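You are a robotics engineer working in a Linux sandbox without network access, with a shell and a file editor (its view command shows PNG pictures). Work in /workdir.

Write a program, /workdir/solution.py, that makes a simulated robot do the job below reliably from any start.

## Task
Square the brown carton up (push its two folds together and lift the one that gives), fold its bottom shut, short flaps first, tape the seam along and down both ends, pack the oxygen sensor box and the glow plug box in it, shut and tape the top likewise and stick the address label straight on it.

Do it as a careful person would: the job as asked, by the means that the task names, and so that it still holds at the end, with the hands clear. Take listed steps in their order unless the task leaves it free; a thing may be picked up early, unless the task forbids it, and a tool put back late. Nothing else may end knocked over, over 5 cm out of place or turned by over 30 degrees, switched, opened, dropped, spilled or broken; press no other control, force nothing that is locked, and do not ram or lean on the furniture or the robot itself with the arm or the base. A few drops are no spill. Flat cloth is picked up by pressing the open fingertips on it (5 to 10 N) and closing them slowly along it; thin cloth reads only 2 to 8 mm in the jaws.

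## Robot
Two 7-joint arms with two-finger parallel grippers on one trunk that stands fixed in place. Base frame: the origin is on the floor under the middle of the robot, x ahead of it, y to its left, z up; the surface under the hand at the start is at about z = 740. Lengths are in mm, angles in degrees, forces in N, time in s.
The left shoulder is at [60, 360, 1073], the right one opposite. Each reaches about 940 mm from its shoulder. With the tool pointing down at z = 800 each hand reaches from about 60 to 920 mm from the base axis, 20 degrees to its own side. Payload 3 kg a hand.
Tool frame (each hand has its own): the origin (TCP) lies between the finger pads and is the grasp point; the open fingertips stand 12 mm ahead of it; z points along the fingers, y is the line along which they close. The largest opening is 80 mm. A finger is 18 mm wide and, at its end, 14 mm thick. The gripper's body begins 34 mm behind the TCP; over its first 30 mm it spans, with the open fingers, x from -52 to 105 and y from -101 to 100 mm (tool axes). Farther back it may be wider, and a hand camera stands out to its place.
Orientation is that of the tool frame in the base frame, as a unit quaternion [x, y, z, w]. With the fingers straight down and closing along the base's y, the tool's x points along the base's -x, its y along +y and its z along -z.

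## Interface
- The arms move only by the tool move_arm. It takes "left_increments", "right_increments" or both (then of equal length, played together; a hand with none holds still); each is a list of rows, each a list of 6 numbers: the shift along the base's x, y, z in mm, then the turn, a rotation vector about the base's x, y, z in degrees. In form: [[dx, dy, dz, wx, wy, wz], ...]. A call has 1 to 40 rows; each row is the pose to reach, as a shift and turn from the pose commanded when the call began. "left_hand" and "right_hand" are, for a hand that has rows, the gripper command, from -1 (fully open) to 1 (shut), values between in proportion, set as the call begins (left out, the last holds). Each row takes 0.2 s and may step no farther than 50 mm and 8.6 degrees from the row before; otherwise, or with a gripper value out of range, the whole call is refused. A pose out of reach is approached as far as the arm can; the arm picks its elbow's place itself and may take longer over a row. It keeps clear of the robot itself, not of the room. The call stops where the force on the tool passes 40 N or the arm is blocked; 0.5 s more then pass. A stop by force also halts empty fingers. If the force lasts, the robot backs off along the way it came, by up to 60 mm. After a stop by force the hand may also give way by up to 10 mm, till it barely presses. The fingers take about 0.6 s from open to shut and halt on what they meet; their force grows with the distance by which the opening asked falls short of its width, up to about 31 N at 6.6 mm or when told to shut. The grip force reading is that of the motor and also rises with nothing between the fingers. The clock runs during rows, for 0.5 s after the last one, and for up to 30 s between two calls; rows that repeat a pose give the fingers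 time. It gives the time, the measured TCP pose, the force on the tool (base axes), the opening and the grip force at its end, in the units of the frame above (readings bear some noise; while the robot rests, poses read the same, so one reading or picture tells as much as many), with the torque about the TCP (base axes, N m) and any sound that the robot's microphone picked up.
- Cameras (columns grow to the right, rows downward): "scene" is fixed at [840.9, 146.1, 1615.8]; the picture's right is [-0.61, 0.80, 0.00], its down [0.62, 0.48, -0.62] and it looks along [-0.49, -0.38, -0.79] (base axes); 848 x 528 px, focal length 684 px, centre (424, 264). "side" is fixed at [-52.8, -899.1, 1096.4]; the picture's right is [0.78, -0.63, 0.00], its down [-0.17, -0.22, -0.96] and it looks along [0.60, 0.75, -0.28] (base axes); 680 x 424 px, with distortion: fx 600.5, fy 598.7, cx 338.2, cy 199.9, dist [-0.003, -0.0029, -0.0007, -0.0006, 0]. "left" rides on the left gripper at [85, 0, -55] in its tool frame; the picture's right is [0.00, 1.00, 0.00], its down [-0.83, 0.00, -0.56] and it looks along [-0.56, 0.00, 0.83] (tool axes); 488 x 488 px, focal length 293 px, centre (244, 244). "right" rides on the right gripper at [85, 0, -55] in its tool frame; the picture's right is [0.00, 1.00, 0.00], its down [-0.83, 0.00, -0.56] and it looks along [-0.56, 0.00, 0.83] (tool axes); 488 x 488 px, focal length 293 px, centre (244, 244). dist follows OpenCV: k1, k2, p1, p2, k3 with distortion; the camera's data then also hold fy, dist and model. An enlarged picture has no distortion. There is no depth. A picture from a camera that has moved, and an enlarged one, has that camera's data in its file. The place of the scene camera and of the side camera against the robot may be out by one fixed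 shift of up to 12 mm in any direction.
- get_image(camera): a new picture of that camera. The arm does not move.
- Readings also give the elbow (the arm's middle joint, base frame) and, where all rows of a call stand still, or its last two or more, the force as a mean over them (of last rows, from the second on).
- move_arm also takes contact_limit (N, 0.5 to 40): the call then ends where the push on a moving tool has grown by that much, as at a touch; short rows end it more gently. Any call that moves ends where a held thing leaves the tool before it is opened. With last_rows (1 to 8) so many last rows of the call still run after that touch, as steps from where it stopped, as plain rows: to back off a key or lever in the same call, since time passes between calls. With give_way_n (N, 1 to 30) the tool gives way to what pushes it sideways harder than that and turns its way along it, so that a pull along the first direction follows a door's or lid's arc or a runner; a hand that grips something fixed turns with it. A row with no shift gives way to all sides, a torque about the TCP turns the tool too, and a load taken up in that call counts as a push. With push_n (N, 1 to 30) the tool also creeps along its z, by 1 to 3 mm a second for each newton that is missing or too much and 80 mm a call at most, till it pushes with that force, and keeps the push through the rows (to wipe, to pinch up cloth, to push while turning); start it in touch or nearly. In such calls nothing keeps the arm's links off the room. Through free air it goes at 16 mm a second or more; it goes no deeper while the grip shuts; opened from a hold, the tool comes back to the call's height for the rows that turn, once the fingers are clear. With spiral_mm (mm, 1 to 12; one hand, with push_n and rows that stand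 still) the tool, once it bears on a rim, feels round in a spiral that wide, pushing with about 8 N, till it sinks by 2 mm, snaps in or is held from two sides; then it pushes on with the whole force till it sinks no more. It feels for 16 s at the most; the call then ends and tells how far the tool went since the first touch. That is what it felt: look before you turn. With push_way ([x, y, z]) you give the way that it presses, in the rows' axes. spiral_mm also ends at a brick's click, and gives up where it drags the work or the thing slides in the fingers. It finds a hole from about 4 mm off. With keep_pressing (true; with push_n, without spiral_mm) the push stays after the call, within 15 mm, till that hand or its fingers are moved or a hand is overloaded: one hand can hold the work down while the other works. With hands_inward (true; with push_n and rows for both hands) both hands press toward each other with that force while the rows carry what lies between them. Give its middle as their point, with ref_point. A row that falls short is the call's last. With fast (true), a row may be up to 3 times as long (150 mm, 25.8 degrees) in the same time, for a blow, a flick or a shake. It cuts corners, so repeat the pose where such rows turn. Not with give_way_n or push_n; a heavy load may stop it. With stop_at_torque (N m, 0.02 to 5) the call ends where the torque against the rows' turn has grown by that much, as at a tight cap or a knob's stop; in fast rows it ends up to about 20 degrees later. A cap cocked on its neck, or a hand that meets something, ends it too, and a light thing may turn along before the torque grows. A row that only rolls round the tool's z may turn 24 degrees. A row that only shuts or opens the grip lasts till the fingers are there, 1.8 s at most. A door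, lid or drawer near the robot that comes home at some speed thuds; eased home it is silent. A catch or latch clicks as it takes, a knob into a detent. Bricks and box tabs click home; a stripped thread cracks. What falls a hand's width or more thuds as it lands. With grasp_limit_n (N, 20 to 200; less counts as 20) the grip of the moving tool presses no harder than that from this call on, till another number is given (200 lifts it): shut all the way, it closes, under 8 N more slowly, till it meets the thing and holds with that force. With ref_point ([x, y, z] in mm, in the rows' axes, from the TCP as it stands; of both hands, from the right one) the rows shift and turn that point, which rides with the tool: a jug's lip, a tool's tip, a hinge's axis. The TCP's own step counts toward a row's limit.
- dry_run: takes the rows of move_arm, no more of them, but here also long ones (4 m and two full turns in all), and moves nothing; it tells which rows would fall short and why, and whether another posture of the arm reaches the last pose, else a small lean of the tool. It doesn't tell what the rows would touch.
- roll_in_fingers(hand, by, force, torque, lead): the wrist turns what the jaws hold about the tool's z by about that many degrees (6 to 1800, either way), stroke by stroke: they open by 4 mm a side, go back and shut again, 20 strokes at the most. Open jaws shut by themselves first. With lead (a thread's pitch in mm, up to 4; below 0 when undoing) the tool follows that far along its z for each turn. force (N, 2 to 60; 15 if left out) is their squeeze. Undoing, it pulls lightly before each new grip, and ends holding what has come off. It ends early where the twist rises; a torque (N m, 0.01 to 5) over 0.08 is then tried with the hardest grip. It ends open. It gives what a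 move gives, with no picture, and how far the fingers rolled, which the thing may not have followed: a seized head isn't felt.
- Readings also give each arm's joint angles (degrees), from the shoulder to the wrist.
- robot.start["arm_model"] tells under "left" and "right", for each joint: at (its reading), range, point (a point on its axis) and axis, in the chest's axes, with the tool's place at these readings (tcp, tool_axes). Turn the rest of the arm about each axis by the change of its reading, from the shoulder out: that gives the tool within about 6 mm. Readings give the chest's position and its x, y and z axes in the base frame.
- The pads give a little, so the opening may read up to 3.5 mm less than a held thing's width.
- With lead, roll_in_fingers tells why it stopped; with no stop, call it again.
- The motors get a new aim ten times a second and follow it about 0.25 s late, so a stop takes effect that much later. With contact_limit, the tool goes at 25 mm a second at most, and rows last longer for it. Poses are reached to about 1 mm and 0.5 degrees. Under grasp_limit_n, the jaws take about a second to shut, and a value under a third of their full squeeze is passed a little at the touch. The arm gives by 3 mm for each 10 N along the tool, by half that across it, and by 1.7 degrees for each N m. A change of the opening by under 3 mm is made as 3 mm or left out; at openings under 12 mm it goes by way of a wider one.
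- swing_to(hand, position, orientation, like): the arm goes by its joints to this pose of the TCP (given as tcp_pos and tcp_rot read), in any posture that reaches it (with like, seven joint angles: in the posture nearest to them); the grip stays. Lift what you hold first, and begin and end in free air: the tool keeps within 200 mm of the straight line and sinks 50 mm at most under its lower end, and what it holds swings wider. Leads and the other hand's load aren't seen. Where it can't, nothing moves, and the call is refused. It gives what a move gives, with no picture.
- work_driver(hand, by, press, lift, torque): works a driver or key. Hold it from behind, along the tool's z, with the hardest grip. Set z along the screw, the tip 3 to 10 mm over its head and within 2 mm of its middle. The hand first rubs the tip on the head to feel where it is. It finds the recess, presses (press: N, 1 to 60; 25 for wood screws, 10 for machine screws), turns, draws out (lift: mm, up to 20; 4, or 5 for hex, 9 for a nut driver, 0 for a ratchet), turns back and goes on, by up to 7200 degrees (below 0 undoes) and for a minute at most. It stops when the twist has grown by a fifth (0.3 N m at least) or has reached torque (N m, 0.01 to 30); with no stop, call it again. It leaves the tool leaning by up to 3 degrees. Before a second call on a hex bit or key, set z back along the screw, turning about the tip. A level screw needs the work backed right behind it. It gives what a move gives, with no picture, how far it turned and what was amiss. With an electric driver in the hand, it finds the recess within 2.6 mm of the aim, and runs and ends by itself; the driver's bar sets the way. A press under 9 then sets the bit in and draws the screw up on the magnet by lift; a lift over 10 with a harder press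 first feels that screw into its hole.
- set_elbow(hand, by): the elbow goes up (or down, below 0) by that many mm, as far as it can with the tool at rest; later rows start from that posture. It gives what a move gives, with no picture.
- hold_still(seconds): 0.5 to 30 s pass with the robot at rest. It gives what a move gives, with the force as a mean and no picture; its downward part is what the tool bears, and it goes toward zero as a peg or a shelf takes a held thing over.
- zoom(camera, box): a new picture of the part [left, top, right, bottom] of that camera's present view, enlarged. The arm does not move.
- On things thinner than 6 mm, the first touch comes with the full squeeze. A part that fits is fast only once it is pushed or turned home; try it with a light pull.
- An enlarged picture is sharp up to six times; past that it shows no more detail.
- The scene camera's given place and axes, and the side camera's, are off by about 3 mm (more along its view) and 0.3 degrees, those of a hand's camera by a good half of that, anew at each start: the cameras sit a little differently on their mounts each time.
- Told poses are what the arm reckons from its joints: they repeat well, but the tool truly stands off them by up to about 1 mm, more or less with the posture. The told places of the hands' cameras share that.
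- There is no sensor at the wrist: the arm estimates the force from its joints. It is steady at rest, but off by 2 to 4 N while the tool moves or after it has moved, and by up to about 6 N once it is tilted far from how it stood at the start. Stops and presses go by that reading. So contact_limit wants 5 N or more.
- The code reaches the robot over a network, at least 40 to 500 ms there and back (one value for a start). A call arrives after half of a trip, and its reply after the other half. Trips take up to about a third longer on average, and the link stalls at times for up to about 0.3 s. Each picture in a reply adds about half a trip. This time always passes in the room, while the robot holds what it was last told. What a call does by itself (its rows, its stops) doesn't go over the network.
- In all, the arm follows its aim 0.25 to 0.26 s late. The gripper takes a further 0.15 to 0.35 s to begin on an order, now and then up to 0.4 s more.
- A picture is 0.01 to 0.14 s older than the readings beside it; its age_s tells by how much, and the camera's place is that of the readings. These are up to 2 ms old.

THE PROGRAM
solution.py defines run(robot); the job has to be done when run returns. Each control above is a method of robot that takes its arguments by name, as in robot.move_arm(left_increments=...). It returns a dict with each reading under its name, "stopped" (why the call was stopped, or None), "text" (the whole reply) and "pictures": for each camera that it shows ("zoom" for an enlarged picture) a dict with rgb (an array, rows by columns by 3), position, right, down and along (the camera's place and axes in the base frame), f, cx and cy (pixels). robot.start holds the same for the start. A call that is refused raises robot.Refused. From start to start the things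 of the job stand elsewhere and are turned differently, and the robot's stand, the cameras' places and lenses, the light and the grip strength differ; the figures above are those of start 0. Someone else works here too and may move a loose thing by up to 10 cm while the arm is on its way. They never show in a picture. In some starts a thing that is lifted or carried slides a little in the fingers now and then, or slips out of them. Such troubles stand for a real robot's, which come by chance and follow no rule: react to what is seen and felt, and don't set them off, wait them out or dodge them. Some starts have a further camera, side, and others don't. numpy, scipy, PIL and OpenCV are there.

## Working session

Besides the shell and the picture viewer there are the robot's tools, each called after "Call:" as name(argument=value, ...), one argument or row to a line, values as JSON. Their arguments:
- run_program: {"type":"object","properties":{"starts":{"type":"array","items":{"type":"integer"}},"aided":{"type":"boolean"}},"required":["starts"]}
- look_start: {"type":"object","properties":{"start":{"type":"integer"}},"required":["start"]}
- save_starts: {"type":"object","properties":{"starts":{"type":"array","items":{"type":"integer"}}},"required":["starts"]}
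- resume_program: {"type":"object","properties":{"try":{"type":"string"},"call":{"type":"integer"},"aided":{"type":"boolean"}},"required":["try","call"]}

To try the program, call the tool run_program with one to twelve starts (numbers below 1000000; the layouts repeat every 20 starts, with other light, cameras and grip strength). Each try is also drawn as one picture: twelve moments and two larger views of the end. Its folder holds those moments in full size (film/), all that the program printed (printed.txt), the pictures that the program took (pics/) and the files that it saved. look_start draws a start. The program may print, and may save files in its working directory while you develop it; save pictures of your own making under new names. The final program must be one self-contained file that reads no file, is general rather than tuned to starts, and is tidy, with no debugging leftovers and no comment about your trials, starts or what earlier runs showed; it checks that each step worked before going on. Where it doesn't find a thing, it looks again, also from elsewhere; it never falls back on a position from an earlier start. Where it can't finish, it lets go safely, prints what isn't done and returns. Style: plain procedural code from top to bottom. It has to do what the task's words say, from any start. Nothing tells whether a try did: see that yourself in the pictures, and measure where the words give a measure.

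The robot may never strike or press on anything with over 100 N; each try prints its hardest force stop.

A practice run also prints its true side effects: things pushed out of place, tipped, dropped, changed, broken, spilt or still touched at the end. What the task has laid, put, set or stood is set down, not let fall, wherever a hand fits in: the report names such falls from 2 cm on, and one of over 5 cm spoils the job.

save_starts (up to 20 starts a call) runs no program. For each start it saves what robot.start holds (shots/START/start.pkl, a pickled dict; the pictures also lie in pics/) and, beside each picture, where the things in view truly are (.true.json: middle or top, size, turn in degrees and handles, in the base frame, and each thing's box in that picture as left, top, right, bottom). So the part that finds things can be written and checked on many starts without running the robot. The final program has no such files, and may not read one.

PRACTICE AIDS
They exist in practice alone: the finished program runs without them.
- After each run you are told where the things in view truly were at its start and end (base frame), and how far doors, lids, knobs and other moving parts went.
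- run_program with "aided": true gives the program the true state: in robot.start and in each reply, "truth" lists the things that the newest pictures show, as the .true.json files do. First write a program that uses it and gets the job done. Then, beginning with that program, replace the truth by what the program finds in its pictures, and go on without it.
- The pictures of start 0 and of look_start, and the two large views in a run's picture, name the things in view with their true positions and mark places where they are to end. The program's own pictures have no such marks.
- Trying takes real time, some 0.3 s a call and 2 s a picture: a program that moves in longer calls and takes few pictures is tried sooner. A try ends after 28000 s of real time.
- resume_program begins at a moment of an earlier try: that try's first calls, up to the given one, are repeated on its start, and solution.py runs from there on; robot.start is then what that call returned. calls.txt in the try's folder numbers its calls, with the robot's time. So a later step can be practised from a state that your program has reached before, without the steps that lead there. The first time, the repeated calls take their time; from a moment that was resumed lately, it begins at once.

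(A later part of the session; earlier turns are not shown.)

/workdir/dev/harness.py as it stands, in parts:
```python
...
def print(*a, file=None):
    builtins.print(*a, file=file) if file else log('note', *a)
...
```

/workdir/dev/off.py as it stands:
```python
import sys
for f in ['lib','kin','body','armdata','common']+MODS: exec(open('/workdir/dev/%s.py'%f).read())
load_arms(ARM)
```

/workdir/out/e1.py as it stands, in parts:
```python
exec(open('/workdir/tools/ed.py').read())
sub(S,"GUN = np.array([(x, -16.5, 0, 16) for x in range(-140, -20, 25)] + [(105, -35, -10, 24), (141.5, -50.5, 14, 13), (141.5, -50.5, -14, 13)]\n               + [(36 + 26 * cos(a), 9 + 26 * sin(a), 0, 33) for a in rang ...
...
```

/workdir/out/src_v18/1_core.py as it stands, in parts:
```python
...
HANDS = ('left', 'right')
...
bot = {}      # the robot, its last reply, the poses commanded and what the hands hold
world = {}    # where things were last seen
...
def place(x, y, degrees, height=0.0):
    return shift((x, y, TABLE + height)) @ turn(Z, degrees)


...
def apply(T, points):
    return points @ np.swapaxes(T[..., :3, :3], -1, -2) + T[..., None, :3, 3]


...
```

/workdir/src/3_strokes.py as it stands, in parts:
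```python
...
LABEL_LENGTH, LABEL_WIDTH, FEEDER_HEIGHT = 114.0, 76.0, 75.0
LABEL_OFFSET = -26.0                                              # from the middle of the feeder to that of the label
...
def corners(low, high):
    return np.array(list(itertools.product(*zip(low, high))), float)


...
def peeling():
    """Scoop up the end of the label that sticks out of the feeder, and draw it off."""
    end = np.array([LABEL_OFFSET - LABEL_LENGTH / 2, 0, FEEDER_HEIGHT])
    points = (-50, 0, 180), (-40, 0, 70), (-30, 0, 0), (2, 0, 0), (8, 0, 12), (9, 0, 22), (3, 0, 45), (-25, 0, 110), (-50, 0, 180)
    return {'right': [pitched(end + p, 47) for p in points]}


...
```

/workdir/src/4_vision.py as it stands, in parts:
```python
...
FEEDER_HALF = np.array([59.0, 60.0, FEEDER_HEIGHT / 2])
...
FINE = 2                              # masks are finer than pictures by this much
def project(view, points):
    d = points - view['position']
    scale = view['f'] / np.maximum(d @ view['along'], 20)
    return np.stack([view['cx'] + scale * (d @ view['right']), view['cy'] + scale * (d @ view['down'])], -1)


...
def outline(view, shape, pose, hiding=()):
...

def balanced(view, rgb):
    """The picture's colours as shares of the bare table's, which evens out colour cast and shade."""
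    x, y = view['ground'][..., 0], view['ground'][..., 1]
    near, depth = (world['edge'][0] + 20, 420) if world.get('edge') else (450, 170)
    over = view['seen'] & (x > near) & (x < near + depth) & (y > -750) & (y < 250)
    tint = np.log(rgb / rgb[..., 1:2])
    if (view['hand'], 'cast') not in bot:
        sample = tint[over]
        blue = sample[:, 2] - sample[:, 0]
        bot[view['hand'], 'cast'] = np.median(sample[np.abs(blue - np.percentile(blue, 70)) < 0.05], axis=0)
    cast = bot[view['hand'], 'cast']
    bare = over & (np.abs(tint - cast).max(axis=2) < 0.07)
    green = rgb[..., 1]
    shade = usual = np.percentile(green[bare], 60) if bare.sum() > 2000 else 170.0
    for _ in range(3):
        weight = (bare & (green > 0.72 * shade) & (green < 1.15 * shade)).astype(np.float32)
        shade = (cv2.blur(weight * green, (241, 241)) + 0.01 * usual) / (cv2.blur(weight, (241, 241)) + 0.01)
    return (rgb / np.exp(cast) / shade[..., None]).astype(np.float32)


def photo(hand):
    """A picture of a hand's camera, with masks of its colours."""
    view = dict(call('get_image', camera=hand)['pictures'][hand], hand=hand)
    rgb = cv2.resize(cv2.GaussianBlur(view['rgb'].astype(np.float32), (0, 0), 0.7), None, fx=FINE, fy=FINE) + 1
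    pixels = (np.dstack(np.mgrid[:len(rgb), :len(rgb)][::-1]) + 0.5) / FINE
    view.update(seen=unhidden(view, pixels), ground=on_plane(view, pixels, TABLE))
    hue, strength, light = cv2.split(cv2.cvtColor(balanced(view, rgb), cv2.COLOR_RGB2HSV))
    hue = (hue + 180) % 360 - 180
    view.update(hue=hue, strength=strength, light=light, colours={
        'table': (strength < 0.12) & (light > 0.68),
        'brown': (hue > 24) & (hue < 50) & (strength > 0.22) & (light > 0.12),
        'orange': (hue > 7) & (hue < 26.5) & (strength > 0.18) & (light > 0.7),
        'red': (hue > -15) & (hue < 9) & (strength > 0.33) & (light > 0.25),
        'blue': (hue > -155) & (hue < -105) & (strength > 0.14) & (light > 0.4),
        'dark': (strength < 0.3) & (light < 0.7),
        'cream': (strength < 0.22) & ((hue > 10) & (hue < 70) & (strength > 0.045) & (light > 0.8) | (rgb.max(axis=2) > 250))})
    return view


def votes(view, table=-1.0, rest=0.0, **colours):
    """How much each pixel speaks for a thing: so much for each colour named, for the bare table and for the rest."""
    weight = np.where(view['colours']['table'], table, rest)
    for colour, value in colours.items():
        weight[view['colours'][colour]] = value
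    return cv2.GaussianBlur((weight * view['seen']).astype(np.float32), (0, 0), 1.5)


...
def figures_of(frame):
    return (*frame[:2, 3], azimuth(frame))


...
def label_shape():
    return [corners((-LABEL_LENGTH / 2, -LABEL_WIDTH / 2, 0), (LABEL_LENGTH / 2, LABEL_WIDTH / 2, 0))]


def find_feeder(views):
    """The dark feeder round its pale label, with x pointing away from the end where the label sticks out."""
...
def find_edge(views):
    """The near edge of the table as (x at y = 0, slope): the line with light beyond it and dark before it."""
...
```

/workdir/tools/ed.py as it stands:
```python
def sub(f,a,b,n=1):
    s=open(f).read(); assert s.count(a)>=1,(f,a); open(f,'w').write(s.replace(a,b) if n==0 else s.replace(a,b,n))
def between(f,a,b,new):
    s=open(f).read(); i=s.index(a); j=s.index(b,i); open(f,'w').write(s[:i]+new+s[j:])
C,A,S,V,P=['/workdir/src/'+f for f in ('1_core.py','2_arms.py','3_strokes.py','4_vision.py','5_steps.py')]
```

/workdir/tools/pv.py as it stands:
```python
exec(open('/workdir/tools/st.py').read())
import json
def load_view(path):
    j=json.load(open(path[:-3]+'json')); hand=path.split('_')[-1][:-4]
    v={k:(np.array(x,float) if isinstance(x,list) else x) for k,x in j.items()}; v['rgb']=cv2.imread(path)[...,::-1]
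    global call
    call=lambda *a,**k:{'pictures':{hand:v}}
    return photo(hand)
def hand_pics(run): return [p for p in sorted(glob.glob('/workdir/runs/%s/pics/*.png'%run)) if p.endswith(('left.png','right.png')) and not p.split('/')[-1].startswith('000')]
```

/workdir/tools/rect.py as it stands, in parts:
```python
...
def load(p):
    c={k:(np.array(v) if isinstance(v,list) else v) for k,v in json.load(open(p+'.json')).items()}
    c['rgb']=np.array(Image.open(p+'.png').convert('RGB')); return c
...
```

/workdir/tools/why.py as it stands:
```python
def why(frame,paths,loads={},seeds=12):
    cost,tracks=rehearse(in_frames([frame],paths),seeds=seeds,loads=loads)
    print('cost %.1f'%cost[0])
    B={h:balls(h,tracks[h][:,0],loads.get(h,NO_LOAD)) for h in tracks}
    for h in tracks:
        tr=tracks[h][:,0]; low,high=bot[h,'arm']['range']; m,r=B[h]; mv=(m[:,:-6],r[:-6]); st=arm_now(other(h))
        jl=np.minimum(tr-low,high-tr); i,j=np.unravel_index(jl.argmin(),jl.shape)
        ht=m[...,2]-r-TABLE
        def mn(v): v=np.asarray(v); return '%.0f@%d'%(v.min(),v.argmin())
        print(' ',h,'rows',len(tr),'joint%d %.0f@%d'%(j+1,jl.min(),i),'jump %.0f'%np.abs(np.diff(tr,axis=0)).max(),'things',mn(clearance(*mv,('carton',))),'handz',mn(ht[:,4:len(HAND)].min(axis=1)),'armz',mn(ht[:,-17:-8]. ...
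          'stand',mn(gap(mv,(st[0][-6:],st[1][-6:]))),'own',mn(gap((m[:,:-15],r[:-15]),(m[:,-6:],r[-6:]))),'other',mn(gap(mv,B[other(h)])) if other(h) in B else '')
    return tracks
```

View /tmp/a.png

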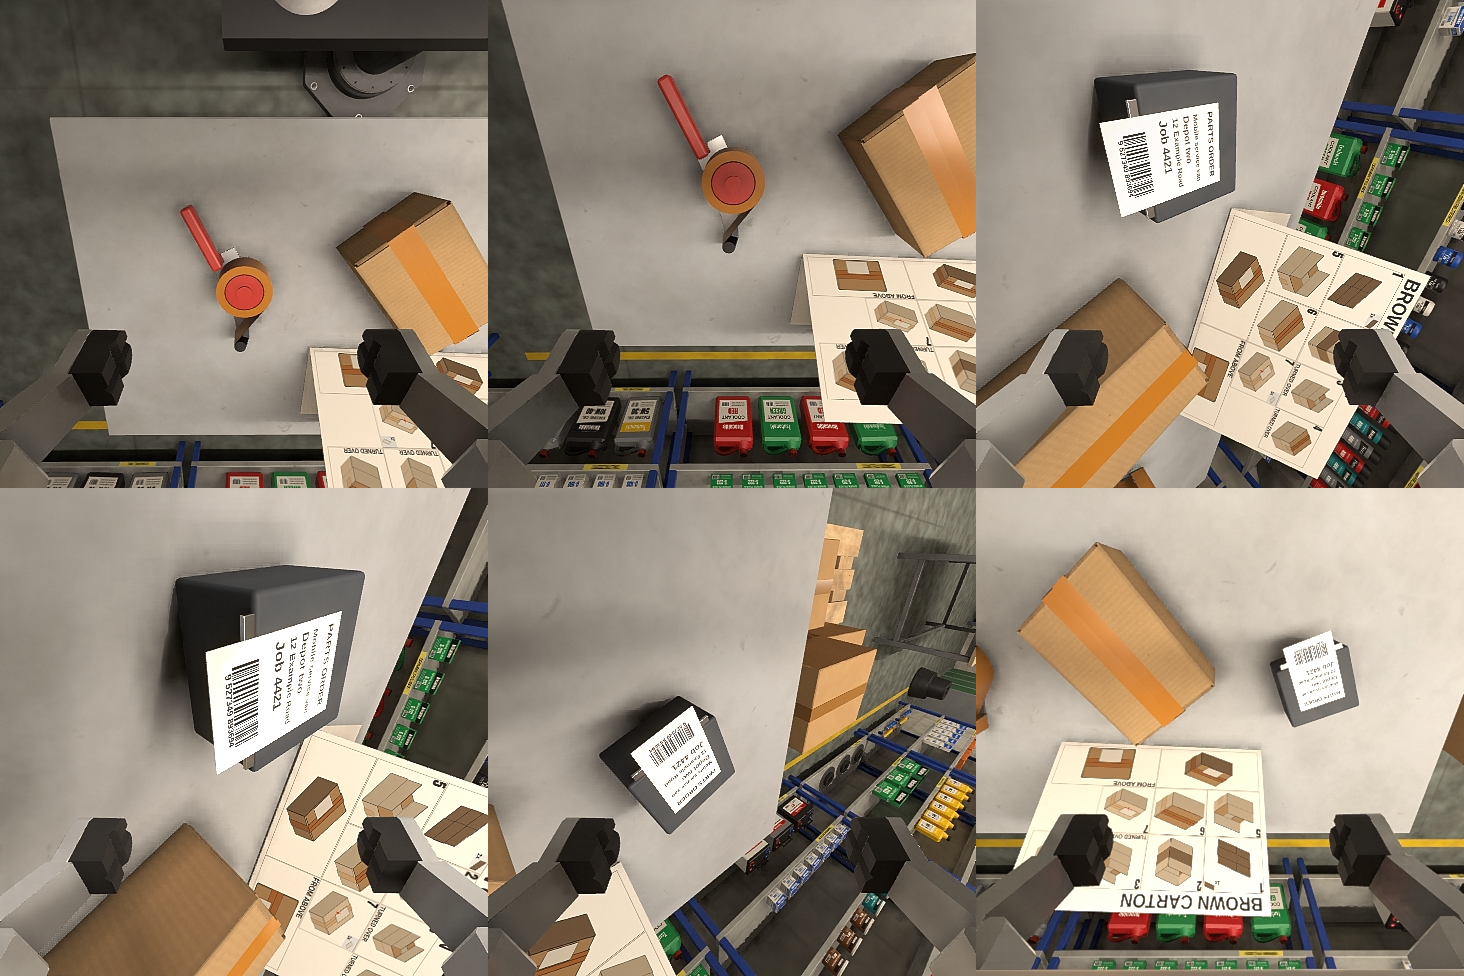

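```bash
cd /workdir && cat tools/st.py; cat > /tmp/d.py <<'E'
exec(open('/workdir/tools/pv.py').read())
r='/workdir/runs/141_start111/pics/'
P=hand_pics('141_start111')
first=[load_view(p) for p in P[:4]]
print(P[:4]); world['edge']=None
try: print('edge',find_edge(first))
except Exception as e: print(e)
print(world.get('edge'))
_fit=fit
def fit(*a,**k):
    o=_fit(*a,**k); print('  fit',np.round(o[0],1),round(o[1],2)); world['last']=o[0]; return o
ims=[]
for n in ['946','938','940']:
    v=load_view(r+n+'_right.png'); print(n)
    f=find_feeder([v])
    if f is not None: world['feeder']=f
    w=votes(v,rest=-1,dark=1)
    im=cv2.cvtColor(((w+1)*127).astype(np.uint8),cv2.COLOR_GRAY2BGR)
    low, high = FEEDER_HALF * (-1, -1, 0), FEEDER_HALF * (1, 1, 2)
    label = label_shape()[0] + (LABEL_OFFSET, 0, FEEDER_HEIGHT)
    for s in ([corners(low,high)],[label]):
        m=outline(v,s,place(*world['last']))
        cv2.drawContours(im,cv2.findContours(m,0,1)[0],-1,(0,0,255),2)
    ims.append(cv2.resize(im,(488,488)))
cv2.imwrite('/tmp/a.png',np.hstack(ims))
E
python3 /tmp/d.py
```

```text
import sys; A=sys.argv[1:]; sys.argv=['x']
exec(open('/workdir/tools/off.py').read()); exec(open('/workdir/tools/why.py').read())
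def state(run,k):
    b,w,n=pickle.load(open(glob.glob('/workdir/runs/%s/state%d.pkl'%(run,k))[0],'rb')); bot.update(b); world.clear(); world.update(w); bot['failures']=0
def fig(T): return np.r_[T[:2,3],azimuth(T)].round()
def scene():
    print('carton',fig(world['carton']),world['stance'],'edge',np.round(world['edge'],2),*[(k[:4],fig(world[k]).tolist()) for k in FINDERS if k in world])
['/workdir/runs/141_start111/pics/005_left.png', '/workdir/runs/141_start111/pics/006_right.png', '/workdir/runs/141_start111/pics/011_left.png', '/workdir/runs/141_start111/pics/012_right.png']
edge (np.int64(280), np.float64(0.0))
None
946Traceback (most recent call last):
  File "/tmp/d.py", line 15, in <module>
    f=find_feeder([v])
  File "/workdir/src/4_vision.py", line 248, in find_feeder
    guesses = [(p[0] + x, p[1] + y, a) for p in patches(views, 'dark', 45, 4000)
                                                ~~~~~~~^^^^^^^^^^^^^^^^^^^^^^^^^
  File "/workdir/src/4_vision.py", line 158, in patches
    return [point for view in views for point, _ in blobs(view, colour, z, least)]
                                                    ~~~~~^^^^^^^^^^^^^^^^^^^^^^^^
  File "/workdir/src/4_vision.py", line 153, in blobs
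    if area > least and over_table(point):
                        ~~~~~~~~~~^^^^^^^
  File "/workdir/src/4_vision.py", line 143, in over_table
    depth = points[..., 0] - world['edge'][0] - world['edge'][1] * points[..., 1]
                             ~~~~~~~~~~~~~^^^
TypeError: 'NoneType' object is not subscriptable
```

View /tmp/a.png

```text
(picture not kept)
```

```bash
cd /workdir && sed -i "s/^try: print('edge',find_edge(first))/try: world['edge']=find_edge(first)/" /tmp/d.py && python3 /tmp/d.py
```

```text
['/workdir/runs/141_start111/pics/005_left.png', '/workdir/runs/141_start111/pics/006_right.png', '/workdir/runs/141_start111/pics/011_left.png', '/workdir/runs/141_start111/pics/012_right.png']
(np.int64(280), np.float64(0.0))
946
  fit [615.2 181.5  20.5] 0.52
938
  fit [611.6 183.9  21. ] 0.61
940
  fit [461.6 207.5  93.6] 0.61
```

View /tmp/a.png

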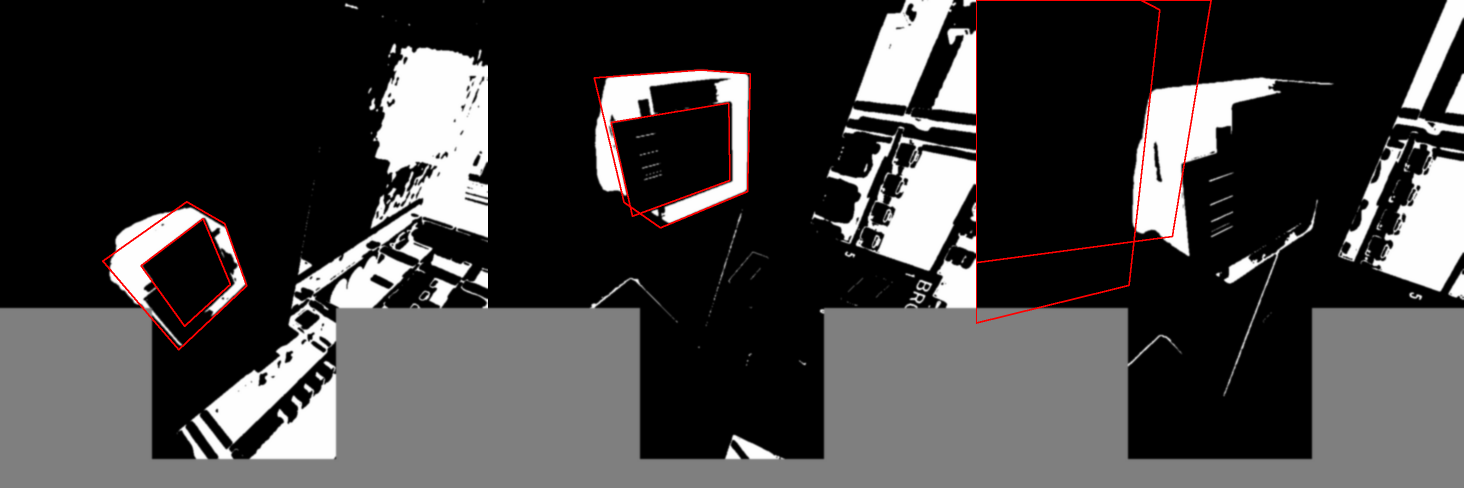

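```bash
cd /workdir && grep -n "dark" src/*.py; sed -n 445,475p src/4_vision.py; sed -n 195,238p src/4_vision.py; ls -d runs/12[79]_* runs/141_* | wc -l; nproc; ls runs/141_start111; head -c 600 runs/141_start111/pics/940_right.json
```

```text
src/4_vision.py:86:        'dark': (strength < 0.3) & (light < 0.7),
src/4_vision.py:245:    """The dark feeder round its pale label, with x pointing away from the end where the label sticks out."""
src/4_vision.py:248:    guesses = [(p[0] + x, p[1] + y, a) for p in patches(views, 'dark', 45, 4000)
src/4_vision.py:253:    weights = [votes(v, rest=-1, dark=1) for v in views]
src/4_vision.py:278:    """The near edge of the table as (x at y = 0, slope): the line with light beyond it and dark before it."""
    views = look(apply(frame, Z * HALF[2]), 330, slants=(50, 56), sides=sides, aim=45)
    top, first, last = (np.max([tape_contrast(view, frame, along) for view in views], axis=0)
                        for along in (np.arange(-110, 111, 5), HALF[0] + np.arange(20, 36, 3), -HALF[0] - np.arange(20, 36, 3)))
    return min(top.min(), np.median(first), np.median(last)) > 0.035


def label_is_on(view, feeder):
    """The label is far brighter than the top of the feeder beyond it."""
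    green = colours_at(view, feeder, *np.meshgrid((-30, -15, 0, 15, 45), range(-30, 31, 10)), FEEDER_HEIGHT)[..., 1]
    return np.median(green[:, :-1]) > 1.5 * np.median(green[:, -1])


def find_label(views, frame):
    """The label on the top of the shut carton, in the carton's frame."""
    label = raised(np.eye(4), 2 * HALF[2])
    weights = []
    for view in views:
        top = outline(view, [corners(-HALF * (1, 1, -1), HALF)], frame)
        pale = votes(view, table=1, rest=0.3, cream=1, brown=-1, orange=-1, red=-1)
        weights.append(np.where(top > 0, pale, -1).astype(np.float32))
    figures, quality = fit(views, weights, lambda: [apply(label, label_shape()[0])], [figures_of(frame @ shift(LABEL_PLACE))])
    return np.linalg.solve(frame, place(*figures, 2 * HALF[2])) if quality > 0.4 else None
def find_gun(views):
    """The tape gun's frame on the table; notes which way it rests."""
    for view in views:
        colours, scale = view['colours'], (view['ground'] - view['position']) @ view['along'] / view['f'] / FINE
        from_red = cv2.distanceTransform((~colours['red']).astype(np.uint8), cv2.DIST_L2, 3) * scale
        colours['tape'] = (colours['brown'] | colours['orange']) & (from_red < 85)
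    weights = [votes(v, brown=-0.2, tape=0.3, red=1) for v in views]
    spots, fits = patches(views, 'red', 35, 700), []
    for rest in GUN_RESTS if spots else ():
        shape, plate = gun_shape(rest)
        guesses = [(*(p - turn(Z, a)[:3, :3] @ piece.mean(axis=0))[:2], a)
                   for p in spots for a in range(0, 360, 10) for piece in shape]
        guesses += [figures_of(world['tape gun'])] if 'tape gun' in world else []
        figures, quality = fit(views, weights, lambda: shape, guesses, hiding=plate, tries=8)
        pose = place(*figures)
        agreement = sum(w[outline(v, shape, pose, plate) > 0].sum() for v, w in zip(views, weights))
        fits += [(agreement, rest, pose)] if quality > 0.4 else []
    if not fits:
        return None
    _, world['gun rest'], pose = max(fits, key=lambda f: f[0])
    parts = ((-154, -27, -29), (-18, -6, 16)), ((-18, -45, -29), (90, 63, 29)), ((90, -63, -29), (154, -10, 29))
    world['blocks']['tape gun'] = [block(pose @ GUN_RESTS[world['gun rest']], *part) for part in parts]
    return pose


def find_box(views, name):
    """A box's frame on the table; its print is bridged by the hull of its colour."""
    size, colour = BOXES[name]
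    low, high = np.multiply(size, (-0.5, -0.5, 0)), np.multiply(size, (0.5, 0.5, 1))
    guesses = [(p[0], p[1], a) for p in patches(views, colour, size[2], 400) for a in range(0, 180, 20)]
    if not guesses:
        return None
    for view in views:
        mask = np.zeros(view['seen'].shape, np.uint8)
        for _, hull in blobs(view, colour, size[2], 300):
            cv2.fillConvexPoly(mask, hull, 1)
        view['colours']['box'] = mask > 0
    weights = [votes(v, rest=-0.5, box=1, red=-1) for v in views]
    figures, quality = fit(views, weights, lambda: [corners(low, high)], guesses)
    if quality < 0.5:
        return None
    world['blocks'][name] = [block(place(*figures), low, high)]
    return turned_like(figures, world.get(name, np.eye(4)))

36
2
calls.txt
film
film.png
pics
printed.txt
solution.py
{"position": [431.5, 204.9, 925.6], "right": [0.6846, 0.254, 0.6832], "down": [-0.0695, -0.9103, 0.4082], "along": [0.7256, -0.3269, -0.6055], "f": 292.7, "cx": 244.0, "cy": 244.0, "age_s": 0.022}
```

```bash
cd /workdir && cat > tools/feedchk.py <<'E'
exec(open('/workdir/tools/pv.py').read())
_fit=fit
def fit(*a,**k):
    o=_fit(*a,**k); world['last']=o; return o
def hsv_top(v,f):
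    pts=np.array([(x,y,FEEDER_HEIGHT) for x in range(-30,52,6) for y in (-52,-48,48,52)]+[(x,y,FEEDER_HEIGHT) for x in (44,50) for y in range(-50,51,8)],float)
    px=(project(v,apply(f,pts))*FINE).astype(int); ok=((px>=0)&(px<976)).all(1); px=px[ok]; px=px[v['seen'][px[:,1],px[:,0]]]
    if len(px)<20: return '-'
    g=lambda k:v[k][px[:,1],px[:,0]]
    return 'h%4.0f s%.2f l%.2f'%(np.median(g('hue')),np.percentile(g('strength'),75),np.median(g('light')))
for d in sorted(glob.glob('/workdir/runs/'+A[0])):
    run=d.split('/')[-1]; P=hand_pics(run)
    for h in HANDS: bot.pop((h,'cast'),None)
    world.clear(); world['blocks']={}
    first=[load_view(p) for p in P[:4]]; world['edge']=find_edge(first)
    f=find_feeder(first); out='%s q%.2f'%(run,world['last'][1])
    if f is None: print(out,'NONE'); continue
    world['feeder']=f
    want=[f@p for p in peeling()['right'][:2]]
    for w in want:
        cam=apply(w,np.array([85,0,-55.]))
        for p in P[len(P)//3:]:
            if p.endswith('right.png') and np.linalg.norm(json.load(open(p[:-3]+'json'))['position']-cam)<25:
                v=load_view(p); g=find_feeder([v]); o=world['last']
                out+=' | %s %s d%s q%.2f'%(p.split('/')[-1][:3],hsv_top(v,f),np.round(o[0]-figures_of(f),0),o[1]); break
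    print(out,flush=True)
E
(python3 tools/feedchk.py '141_*' > /tmp/f1.txt 2>&1 &  python3 tools/feedchk.py '129_*' > /tmp/f2.txt 2>&1; wait); cat /tmp/f1.txt /tmp/f2.txt
```

```text
141_start101 q0.73 | 546 h-145 s0.09 l0.57 d[ 3. -4. -0.] q0.76 | 548 h-145 s0.10 l0.57 d[ 3. -4. -0.] q0.79
141_start102 q0.75 | 543 h-143 s0.09 l0.62 d[ 4.  2. -1.] q0.75 | 545 h-143 s0.10 l0.60 d[ 3.  2. -1.] q0.80
141_start103 q0.75 | 749 h-140 s0.08 l0.59 d[  5.  -3. 360.] q0.80 | 751 h-144 s0.10 l0.63 d[ 7. -3.  1.] q0.80
141_start104 q0.80 | 521 h-144 s0.08 l0.54 d[-3.  4.  0.] q0.73 | 523 h-145 s0.09 l0.53 d[-2.  4.  0.] q0.81
141_start105 q0.81 | 524 h-143 s0.09 l0.54 d[-1.  0. -0.] q0.75 | 527 h-144 s0.10 l0.58 d[-0. -0. -0.] q0.82
141_start106 q0.73 | 546 h-142 s0.08 l0.54 d[ -5.   1. 360.] q0.76 | 548 h-143 s0.09 l0.53 d[ -3.   0. 360.] q0.72
141_start107 q0.85 | 613 h-144 s0.08 l0.60 d[ 1.  3. -0.] q0.74 | 615 h-145 s0.09 l0.58 d[2. 3. 0.] q0.81
141_start108 q0.76 | 539 h-143 s0.07 l0.55 d[-6.  6.  1.] q0.74 | 541 h-142 s0.08 l0.55 d[-5.  6.  1.] q0.77
141_start109 q0.77 | 704 h-141 s0.10 l0.63 d[0. 3. 0.] q0.72 | 706 h-142 s0.10 l0.57 d[1. 2. 0.] q0.69
141_start110 q0.78 | 572 h-144 s0.10 l0.58 d[  1.   1. 360.] q0.79 | 574 h-145 s0.10 l0.55 d[1. 2. 0.] q0.74
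141_start111 q0.72 | 545 h-142 s0.08 l0.64 d[0. 2. 0.] q0.58 | 547 h-143 s0.09 l0.90 d[1. 2. 0.] q0.38
141_start112 q0.78 | 541 h-146 s0.10 l0.62 d[ 0. -0.  0.] q0.79 | 543 h-146 s0.10 l0.59 d[ 1. -1. -0.] q0.81
129_start100 q0.85
129_start113 q0.78 | 623 h-142 s0.09 l0.60 d[ -2.   2. 360.] q0.77 | 625 h-143 s0.09 l0.60 d[-1.  1.  0.] q0.82
129_start114 q0.81 | 522 h-145 s0.09 l0.57 d[ 3.  6. -0.] q0.80 | 524 h-145 s0.09 l0.55 d[ 4.  4. -0.] q0.81
129_start134 q0.81 | 524 h-143 s0.09 l0.57 d[ -0.   4. 359.] q0.79 | 526 h-144 s0.10 l0.55 d[  1.   3. 360.] q0.83
129_start90 q0.73 | 524 h-144 s0.10 l0.58 d[-2.  4.  0.] q0.76 | 526 h-144 s0.10 l0.55 d[-2.  3.  0.] q0.81
129_start91 q0.70 | 588 h-144 s0.09 l0.60 d[-0. -1. -1.] q0.65 | 590 h-144 s0.10 l0.65 d[-1. -2. -1.] q0.66
129_start92 q0.78 | 523 h-142 s0.11 l0.65 d[1. 4. 1.] q0.70 | 525 h-144 s0.11 l0.63 d[2. 3. 1.] q0.77
129_start95 q0.77 | 528 h-144 s0.10 l0.61 d[-2.  1. -0.] q0.76 | 530 h-144 s0.11 l0.63 d[-0.  2. -0.] q0.79
129_start96 q0.76 | 566 h-143 s0.09 l0.54 d[-3.  1.  0.] q0.73 | 568 h-143 s0.09 l0.53 d[-2.  1.  0.] q0.79
129_start97 q0.82 | 540 h-144 s0.10 l0.56 d[-3.  0.  0.] q0.79 | 542 h-144 s0.10 l0.55 d[-3. -0. -0.] q0.82
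129_start98 q0.80 | 539 h-142 s0.10 l0.70 d[5. 4. 1.] q0.60 | 541 h-143 s0.10 l0.62 d[  6.   4. 361.] q0.74
129_start99 q0.77 | 541 h-143 s0.08 l0.61 d[ 0. -0. -1.] q0.69 | 543 h-142 s0.09 l0.60 d[ 1. -1. -1.] q0.79
```

```bash
cd /workdir && cat > /tmp/d2.py <<'E'
exec(open('/workdir/tools/pv.py').read())
import inspect
src=open('/workdir/src/4_vision.py').read()
s=src[src.index('def balanced'):src.index('def photo')].replace("    return (rgb","    view.update(bare=bare,over=over,shade=shade,usual=usual,tint=tint-cast,green=green)\n    return (rgb")
exec(s)
rows=[]
for run,ns in (('141_start111',['545','547']),('129_start98',['539']),('129_start91',['590'])):
    P=hand_pics(run)
    for h in HANDS: bot.pop((h,'cast'),None)
    world.clear(); world['blocks']={}
    first=[load_view(p) for p in P[:4]]; world['edge']=find_edge(first)
    for n in ns:
        v=load_view('/workdir/runs/%s/pics/%s_right.png'%(run,n)); print(run,n,v['usual'],bot['right','cast'])
        g=lambda a:cv2.resize(cv2.cvtColor(np.clip(a,0,255).astype(np.uint8),cv2.COLOR_GRAY2BGR),(300,300))
        rows.append(np.hstack([cv2.resize(v['rgb'][...,::-1],(300,300)),g(v['over']*100+v['bare']*155),g(v['shade']),cv2.resize(np.clip(v['tint'][...,::-1]*800+128,0,255).astype(np.uint8),(300,300))]))
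cv2.imwrite('/tmp/a.png',np.vstack(rows))
E
python3 /tmp/d2.py
```

```text
141_start111 545 161.75798 [ 0.1  0.  -0.1]
141_start111 547 165.37369 [ 0.1  0.  -0.1]
129_start98 539 151.6338 [-0.  0. -0.]
129_start91 590 152.85628 [ 0.  0. -0.]
```

View /tmp/a.png

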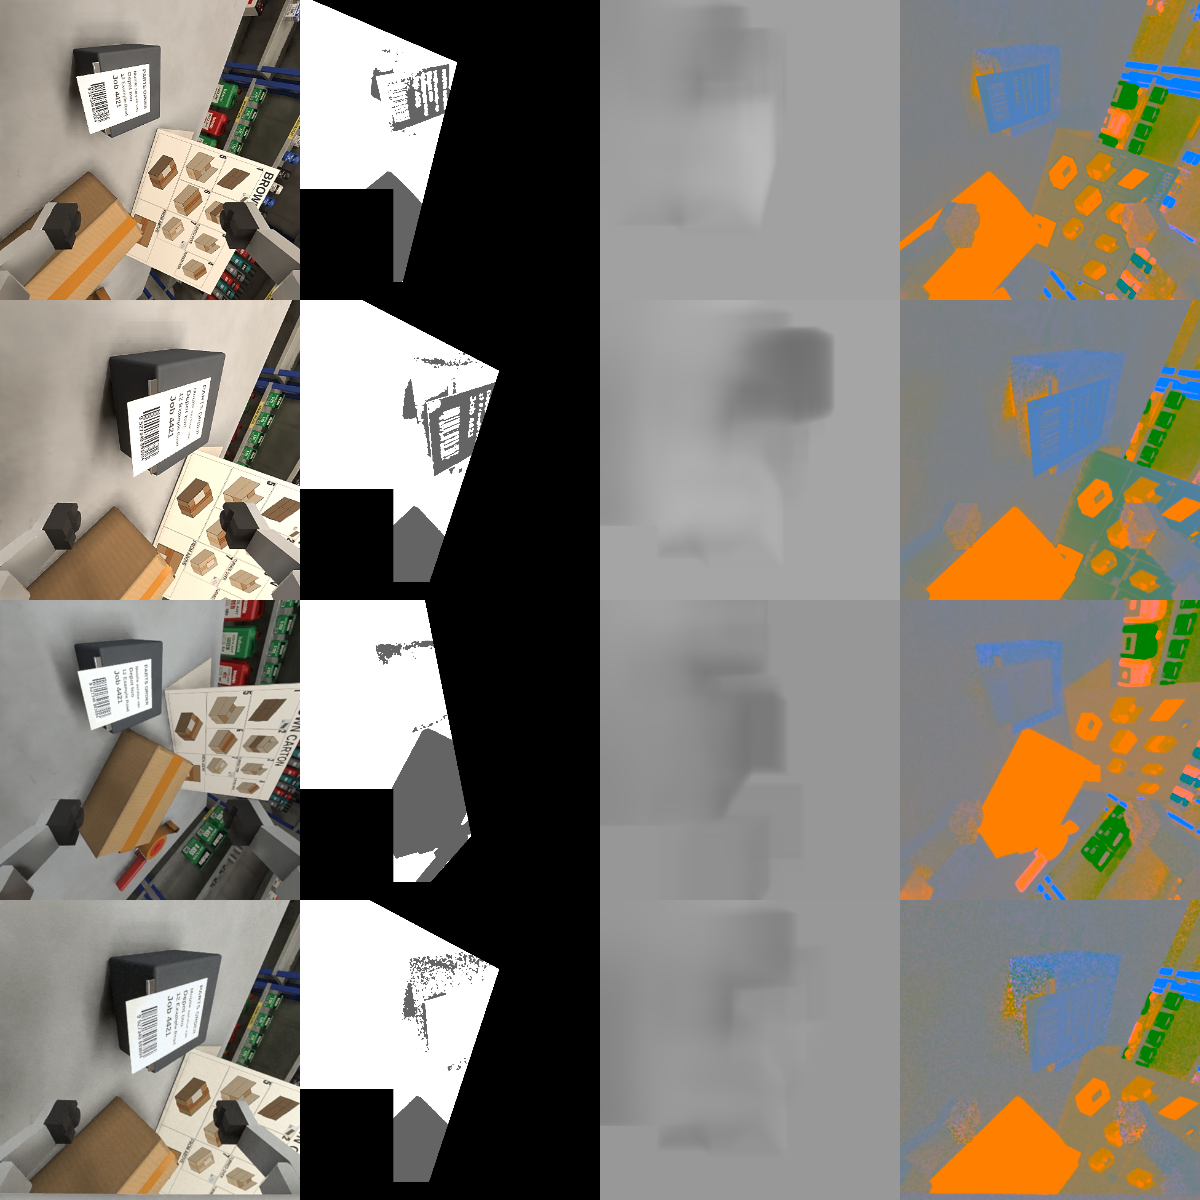

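```bash
cd /workdir && cp src/4_vision.py /tmp/4_v20.py && python3 - <<'E'
exec(open('/workdir/tools/ed.py').read())
sub(V,'''    """The picture's colours as shares of the bare table's, which evens out colour cast and shade."""''',
      '''    """The picture's colours as shares of the bare table's, which evens out colour cast and shade; and that shade."""''')
sub(V,"    return (rgb / np.exp(cast) / shade[..., None]).astype(np.float32)\n","    return (rgb / np.exp(cast) / shade[..., None]).astype(np.float32), shade / usual\n")
sub(V,"    hue, strength, light = cv2.split(cv2.cvtColor(balanced(view, rgb), cv2.COLOR_RGB2HSV))\n",
      "    shares, shade = balanced(view, rgb)\n    hue, strength, light = cv2.split(cv2.cvtColor(shares, cv2.COLOR_RGB2HSV))\n")
sub(V,"        'dark': (strength < 0.3) & (light < 0.7),","        'dark': (strength < 0.3) & ((light < 0.7) | (light * shade < 0.66)),")
sub(V,"    view.update(hue=hue, strength","    view.update(shade=shade, hue=hue, strength")
s=open('/workdir/tools/feedchk.py').read()
s=s.replace("return 'h%4.0f s%.2f l%.2f'%(np.median(g('hue')),np.percentile(g('strength'),75),np.median(g('light')))","return 'l%.2f u%.2f'%(np.percentile(g('light'),70),np.percentile(g('light')*g('shade'),70))")
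open('/workdir/tools/feedchk.py','w').write(s)
E
grep -n "balanced(" src/*.py dev/*.py | head; (python3 tools/feedchk.py '141_*' > /tmp/f1.txt 2>&1 &  python3 tools/feedchk.py '12[79]_*' > /tmp/f2.txt 2>&1; wait); cat /tmp/f1.txt /tmp/f2.txt
```

```text
src/4_vision.py:52:def balanced(view, rgb):
src/4_vision.py:78:    shares, shade = balanced(view, rgb)
141_start101 q0.73 | 546 l0.59 u0.60 d[ 3. -4.  0.] q0.75 | 548 l0.59 u0.61 d[ 4. -4.  0.] q0.79
141_start102 q0.83 | 543 l0.64 u0.56 d[ 4.  2. -1.] q0.72 | 545 l0.63 u0.58 d[ 3.  2. -1.] q0.79
141_start103 q0.73 | 749 l0.60 u0.57 d[ 6. -3.  1.] q0.81 | 751 l0.66 u0.60 d[ 7. -3.  1.] q0.84
141_start104 q0.77 | 521 l0.55 u0.54 d[-2.  4.  1.] q0.72 | 523 l0.55 u0.55 d[-2.  4.  1.] q0.76
141_start105 q0.79 | 524 l0.56 u0.56 d[-1.  0.  1.] q0.74 | 527 l0.59 u0.57 d[-0.  0.  1.] q0.80
141_start106 q0.82 | 546 l0.54 u0.57 d[-6.  1.  1.] q0.76 | 548 l0.55 u0.57 d[-4.  0.  1.] q0.71
141_start107 q0.84 | 613 l0.61 u0.55 d[ 1.  4. -0.] q0.74 | 615 l0.60 u0.55 d[2. 3. 0.] q0.77
141_start108 q0.75 | 539 l0.56 u0.56 d[-7.  6.  1.] q0.70 | 541 l0.56 u0.55 d[-5.  6.  1.] q0.73
141_start109 q0.77 | 704 l0.66 u0.57 d[-0.  3.  0.] q0.75 | 706 l0.65 u0.56 d[1. 2. 0.] q0.75
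141_start110 q0.78 | 572 l0.60 u0.56 d[  1.   1. 361.] q0.78 | 574 l0.56 u0.55 d[0. 2. 0.] q0.81
141_start111 q0.70 | 545 l0.69 u0.64 d[0. 2. 0.] q0.79 | 547 l0.97 u0.70 d[-149.   27.   72.] q0.61
141_start112 q0.82 | 541 l0.64 u0.56 d[-0. -1.  0.] q0.78 | 543 l0.63 u0.58 d[ 1. -1.  0.] q0.82
127_start80 q0.83 | 633 l0.57 u0.56 d[ 1.  2. -0.] q0.75 | 636 l0.58 u0.57 d[2. 2. 0.] q0.79
127_start81 q0.77 | 541 l0.58 u0.59 d[ 1.  1. -1.] q0.77 | 543 l0.58 u0.60 d[ 2.  1. -1.] q0.81
127_start82 q0.81 | 620 l0.66 u0.60 d[ 1.  2. -0.] q0.74 | 622 l0.66 u0.62 d[ 2.  3. -0.] q0.81
127_start83 q0.72 | 638 l0.61 u0.59 d[ 4. -1.  1.] q0.79 | 640 l0.61 u0.59 d[ 4. -1.  1.] q0.84
127_start84 q0.80 | 530 l0.56 u0.55 d[0. 4. 0.] q0.75 | 532 l0.57 u0.56 d[1. 3. 0.] q0.77
127_start85 q0.80 | 524 l0.57 u0.56 d[ 1.  3. -0.] q0.74 | 526 l0.59 u0.56 d[ 2.  2. -0.] q0.76
127_start86 q0.80 | 546 l0.55 u0.57 d[2. 3. 1.] q0.75 | 548 l0.54 u0.57 d[2. 2. 1.] q0.74
127_start87 q0.83 | 542 l0.60 u0.55 d[0. 5. 1.] q0.73 | 544 l0.60 u0.55 d[1. 4. 1.] q0.78
127_start88 q0.72 | 627 l0.53 u0.53 d[0. 2. 1.] q0.68 | 629 l0.54 u0.54 d[0. 2. 1.] q0.72
127_start89 q0.78 | 549 l0.65 u0.59 d[ -1.  -1. 360.] q0.81 | 551 l0.61 u0.59 d[-2. -1. -0.] q0.83
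127_start93 q0.82 | 542 l0.61 u0.57 d[-0.  2.  1.] q0.77 | 544 l0.61 u0.58 d[1. 1. 1.] q0.79
127_start94 q0.77
129_start100 q0.81
129_start113 q0.80 | 623 l0.62 u0.59 d[ -0.   1. 361.] q0.76 | 625 l0.63 u0.60 d[0. 1. 1.] q0.80
129_start114 q0.81 | 522 l0.59 u0.55 d[ 3.  5. -0.] q0.82 | 524 l0.56 u0.55 d[ 4.  4. -1.] q0.84
129_start134 q0.81 | 524 l0.58 u0.55 d[-0.  4. -1.] q0.81 | 526 l0.55 u0.55 d[  1.   3. 360.] q0.84
129_start90 q0.73 | 524 l0.60 u0.56 d[-2.  4.  0.] q0.79 | 526 l0.57 u0.55 d[ -2.   3. 360.] q0.82
129_start91 q0.73 | 588 l0.65 u0.61 d[-0. -1. -0.] q0.77 | 590 l0.69 u0.64 d[-1. -2. -1.] q0.78
129_start92 q0.82 | 523 l0.67 u0.60 d[0. 4. 0.] q0.75 | 525 l0.66 u0.62 d[2. 3. 1.] q0.80
129_start95 q0.75 | 528 l0.62 u0.63 d[-2.  1. -0.] q0.75 | 530 l0.64 u0.63 d[-1.  1. -0.] q0.80
129_start96 q0.76 | 566 l0.55 u0.56 d[-4.  0.  1.] q0.73 | 568 l0.55 u0.57 d[-3.  0.  1.] q0.76
129_start97 q0.82 | 540 l0.57 u0.56 d[-3.  1.  0.] q0.79 | 542 l0.59 u0.57 d[-3. -0. -0.] q0.82
129_start98 q0.79 | 539 l0.72 u0.61 d[  5.   4. 361.] q0.76 | 541 l0.68 u0.62 d[6. 3. 1.] q0.84
129_start99 q0.78 | 541 l0.67 u0.59 d[1. 1. 0.] q0.72 | 543 l0.61 u0.61 d[ 1. -0. -1.] q0.79
```

```bash
cd /workdir && cat runs/141_start103/printed.txt; echo; cat runs/141_start109/printed.txt; echo; grep -n hold_still runs/141_start109/calls.txt | head -20; ls runs/141_start103/film
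```

```text
trouble: stopped (right hand): the held thing left the tool; the commanded pose is now the measured one
trouble: stopped in row 10 (right hand): the held thing left the tool; the commanded pose is now the measured one
trouble: stopped in row 6 (right hand): the held thing left the tool; the commanded pose is now the measured one
trouble: stopped in row 8 (left hand): the held thing left the tool; the commanded pose is now the measured one
the label lies 1 degrees off straight
the carton is packed, taped and labelled

trouble: stopped in row 8 (left hand): the force on the tool passed its limit at 40 N (the readings are from after the stop); the commanded pose is now the measured one
trouble: stopped in row 6 (left hand): the held thing left the tool; the commanded pose is now the measured one
trouble: stopped in row 4 (left hand): the held thing left the tool; the commanded pose is now the measured one
trouble: stopped in row 5 (right hand): the held thing left the tool; the commanded pose is now the measured one
the label lies 0 degrees off straight
the carton is packed, taped and labelled

40:40 95.5 s hold_still
75:75 194.6 s hold_still
154:154 412.7 s hold_still
188:188 513.8 s hold_still
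347:347 932.3 s hold_still
390:390 1021.6 s hold_still
478:478 1229.2 s hold_still
512:512 1329.9 s hold_still
531:531 1371.9 s hold_still
679:679 1722.1 s hold_still
00_0s.png
01_68s.png
02_109s.png
03_167s.png
04_287s.png
05_435s.png
06_607s.png
07_843s.png
08_1204s.png
09_1407s.png
10_1645s.png
11_1894s.png
```

```bash
cd /workdir && python3 - <<'E'
exec(open('/workdir/tools/ed.py').read())
sub(V,"        'dark': (strength < 0.3) & ((light < 0.7) | (light * shade < 0.66)),","        'dark': (strength < 0.3) & ((light < 0.7) | (hue > -170) & (hue < -115) & (strength > 0.05) & (light * shade < 0.85)),")
E
(python3 tools/feedchk.py '141_*' > /tmp/f1.txt 2>&1 &  python3 tools/feedchk.py '12[79]_*' > /tmp/f2.txt 2>&1; wait); cat /tmp/f1.txt /tmp/f2.txt | sed -E 's/ [0-9]+ l[0-9.]+ u[0-9.]+//g'; sed -n 20,42p runs/141_start109/calls.txt | cut -c1-150;  sed -n 90,156p src/5_steps.py
```

```text
141_start101 q0.73 | d[ 3. -4. -0.] q0.76 | d[ 3. -4. -0.] q0.80
141_start102 q0.82 | d[ 4.  2. -1.] q0.76 | d[ 3.  2. -1.] q0.80
141_start103 q0.76 | d[ 6. -3.  1.] q0.80 | d[ 7. -3.  1.] q0.83
141_start104 q0.80 | d[-2.  4.  0.] q0.73 | d[-2.  4.  0.] q0.81
141_start105 q0.82 | d[-1.  0. -0.] q0.75 | d[-1. -0. -0.] q0.82
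141_start106 q0.75 | d[-6.  1.  1.] q0.75 | d[ -4.   0. 361.] q0.72
141_start107 q0.85 | d[ 1.  4. -0.] q0.74 | d[ 2.  3. -0.] q0.81
141_start108 q0.77 | d[-6.  7.  2.] q0.74 | d[ -5.   6. 362.] q0.77
141_start109 q0.81 | d[-0.  3.  0.] q0.78 | d[1. 2. 0.] q0.80
141_start110 q0.83 | d[  1.   1. 360.] q0.81 | d[  0.   1. 360.] q0.81
141_start111 q0.73 | d[0. 1. 0.] q0.77 | d[1. 1. 0.] q0.78
141_start112 q0.84 | d[-0. -1.  0.] q0.80 | d[ 1. -1.  1.] q0.83
127_start80 q0.83 | d[1. 2. 0.] q0.77 | d[2. 1. 0.] q0.82
127_start81 q0.76 | d[ 1.  1. -0.] q0.79 | d[ 2.  1. -0.] q0.82
127_start82 q0.81 | d[1. 3. 0.] q0.78 | d[3. 3. 0.] q0.83
127_start83 q0.75 | d[ 5. -1.  1.] q0.80 | d[ 5. -1.  1.] q0.84
127_start84 q0.82 | d[-1.  3.  1.] q0.75 | d[-0.  3.  1.] q0.80
127_start85 q0.82 | d[ 0.  2. -0.] q0.75 | d[ 1.  1. -0.] q0.80
127_start86 q0.74 | d[  2.   3. 360.] q0.73 | d[  3.   2. 360.] q0.73
127_start87 q0.85 | d[ 1.  5. -0.] q0.73 | d[ 1.  4. -0.] q0.81
127_start88 q0.73 | d[0. 2. 2.] q0.70 | d[1. 2. 2.] q0.75
127_start89 q0.81 | d[-2. -1. -0.] q0.81 | d[-3. -1. -0.] q0.82
127_start93 q0.82 | d[-0.  2.  1.] q0.78 | d[1. 1. 1.] q0.82
127_start94 q0.77
129_start100 q0.86
129_start113 q0.79 | d[ -1.   2. 361.] q0.77 | d[-0.  1.  1.] q0.82
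129_start114 q0.81 | d[4. 6. 0.] q0.81 | d[5. 5. 0.] q0.84
129_start134 q0.82 | d[-0.  4. -1.] q0.80 | d[ 2.  4. -0.] q0.85
129_start90 q0.79 | d[ -2.   4. 360.] q0.80 | d[-2.  3.  0.] q0.83
129_start91 q0.72 | d[-1. -2. -0.] q0.77 | d[-2. -2. -1.] q0.78
129_start92 q0.81 | d[0. 4. 1.] q0.76 | d[2. 3. 1.] q0.81
129_start95 q0.77 | d[-2.  1. -0.] q0.76 | d[ 0.  1. -0.] q0.82
129_start96 q0.76 | d[-4.  0.  1.] q0.73 | d[-3.  0.  1.] q0.79
129_start97 q0.82 | d[-3.  1.  0.] q0.79 | d[-3. -0. -0.] q0.82
129_start98 q0.80 | d[6. 4. 0.] q0.78 | d[7. 3. 1.] q0.84
129_start99 q0.81 | d[ 0. -0. -1.] q0.74 | d[ 1. -1. -1.] q0.79
20 64.2 s get_image
21 66.1 s move_arm
22 67.7 s move_arm
23 68.7 s move_arm
24 70.1 s move_arm
25 71.3 s move_arm
26 73.7 s move_arm
27 76.7 s swing_to
28 78.8 s swing_to
29 79.7 s move_arm
30 81.5 s move_arm
31 81.6 s get_image
32 82.2 s get_image
33 85.9 s swing_to
34 87.9 s swing_to
35 88.7 s move_arm
36 88.8 s get_image
37 89.2 s get_image
38 91.3 s move_arm
39 93.4 s move_arm
40 95.5 s hold_still
41 97.3 s move_arm
42 99.1 s move_arm
def slide(paths, end):
    """Press on the carton with both hands and slide it over the table."""
    start = world['carton']
    approach(start, paths)
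    stroke(start, paths, slice(1, 2), speed=150, opening=50)
    stroke(start, paths, slice(2, 3))
    stroke(start, paths, slice(3, 4), speed=10)
    move({h: [bot[h]] * 4 for h in HANDS}, push_n=7)
    move({h: [end @ np.linalg.inv(start) @ bot[h]] for h in HANDS}, swivel=12, push_n=7)
    stroke(end, paths, slice(1, None, -1), speed=100)
    note_carton(end, world['stance'], *world['figures'])


def open_walls(frame, angle):
    """Push the folds together and lift the one that gives; then the right hand alone overbends the walls."""
    frame = frame @ shift(X * drift(angle))
    paths, further = squaring(angle, min(10 + 1.3 * bot['failures'], 12.6)), overbending()
    approach(frame, paths)
    stroke(frame, paths, slice(1, 2), speed=150, opening=40)
    stroke(frame, paths, slice(2, 3), speed=40)
    stroke(frame, paths, slice(3, 4), speed=15)
    if angle < 8:
        stroke(frame, paths, slice(4, 9), speed=30)
        if np.linalg.norm(reading('right', 'force')) > 18:
            stroke(frame, paths, slice(7, 1, -1), speed=30)
            raise Trouble('the carton tilted and did not open')
    stroke(frame, paths, slice(9 if angle < 8 else 4, None), speed=40)
    for _ in range(2):
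        nudge(['right'], Z * 0, push_n=18, push_way=[0, 0, -1], keep_pressing=True)
    move({'left': [frame @ shift(way) @ paths['left'][-1] for way in ((20, 0, 10), (50, 0, 90), (130, 0, 240))]}, speed=100)
    bot['right'] = frame @ further['right'][0]
    stroke(frame, further, slice(1, 3), speed=35, push_n=15, push_way=[0, 0, -1])
    stroke(frame, further, slice(3, 5), speed=12, push_n=15, push_way=[0, 0, -1])
    call('hold_still', seconds=10 if angle < 8 else 30)
    stroke(frame, further, slice(5, -2), speed=20)
    stroke(frame, further, slice(-2, None), speed=100)
    note_carton(frame @ shift(-X * drift(90)), 'lying', 90)


def square_up():
    """Open the flat carton where there is room, measure its walls and trim them to square."""
    frame, angle = find_lying()
    if angle < 8:
        angle, squared = 2, shift(-X * drift(90))
        flat = rim_points(((LENGTH + WIDTH) / 2, RIM), (-WIDTH / 2, 0))
        strokes = [squaring(), overbending(), standing_up(squared, squared)]
        goal = best_place(np.arange(67.5, 121, 7.5), strokes, flat_press(), flat, rim_points((LENGTH / 2, 70)))
        if apart(frame, goal) > 1:
            slide(flat_press(), goal)
            frame = find_lying()[0]
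    if angle < 87:
        open_walls(frame, angle)
        frame, angle = find_lying()
    for _ in range(3):
        if 1.2 < abs(angle - 90) < 15:
            paths = trimming(angle)
            approach(frame, paths)
            stroke(frame, paths, slice(1, 2), speed=120, opening=40)
            stroke(frame, paths, slice(2, 5), speed=15)
            stroke(frame, paths, slice(5, None), speed=120)
            frame, angle = find_lying()
    if abs(angle - 90) > 3:
        raise Trouble('the walls stand at %.0f degrees' % angle)
    look_round()


def roll_carton(paths):
```

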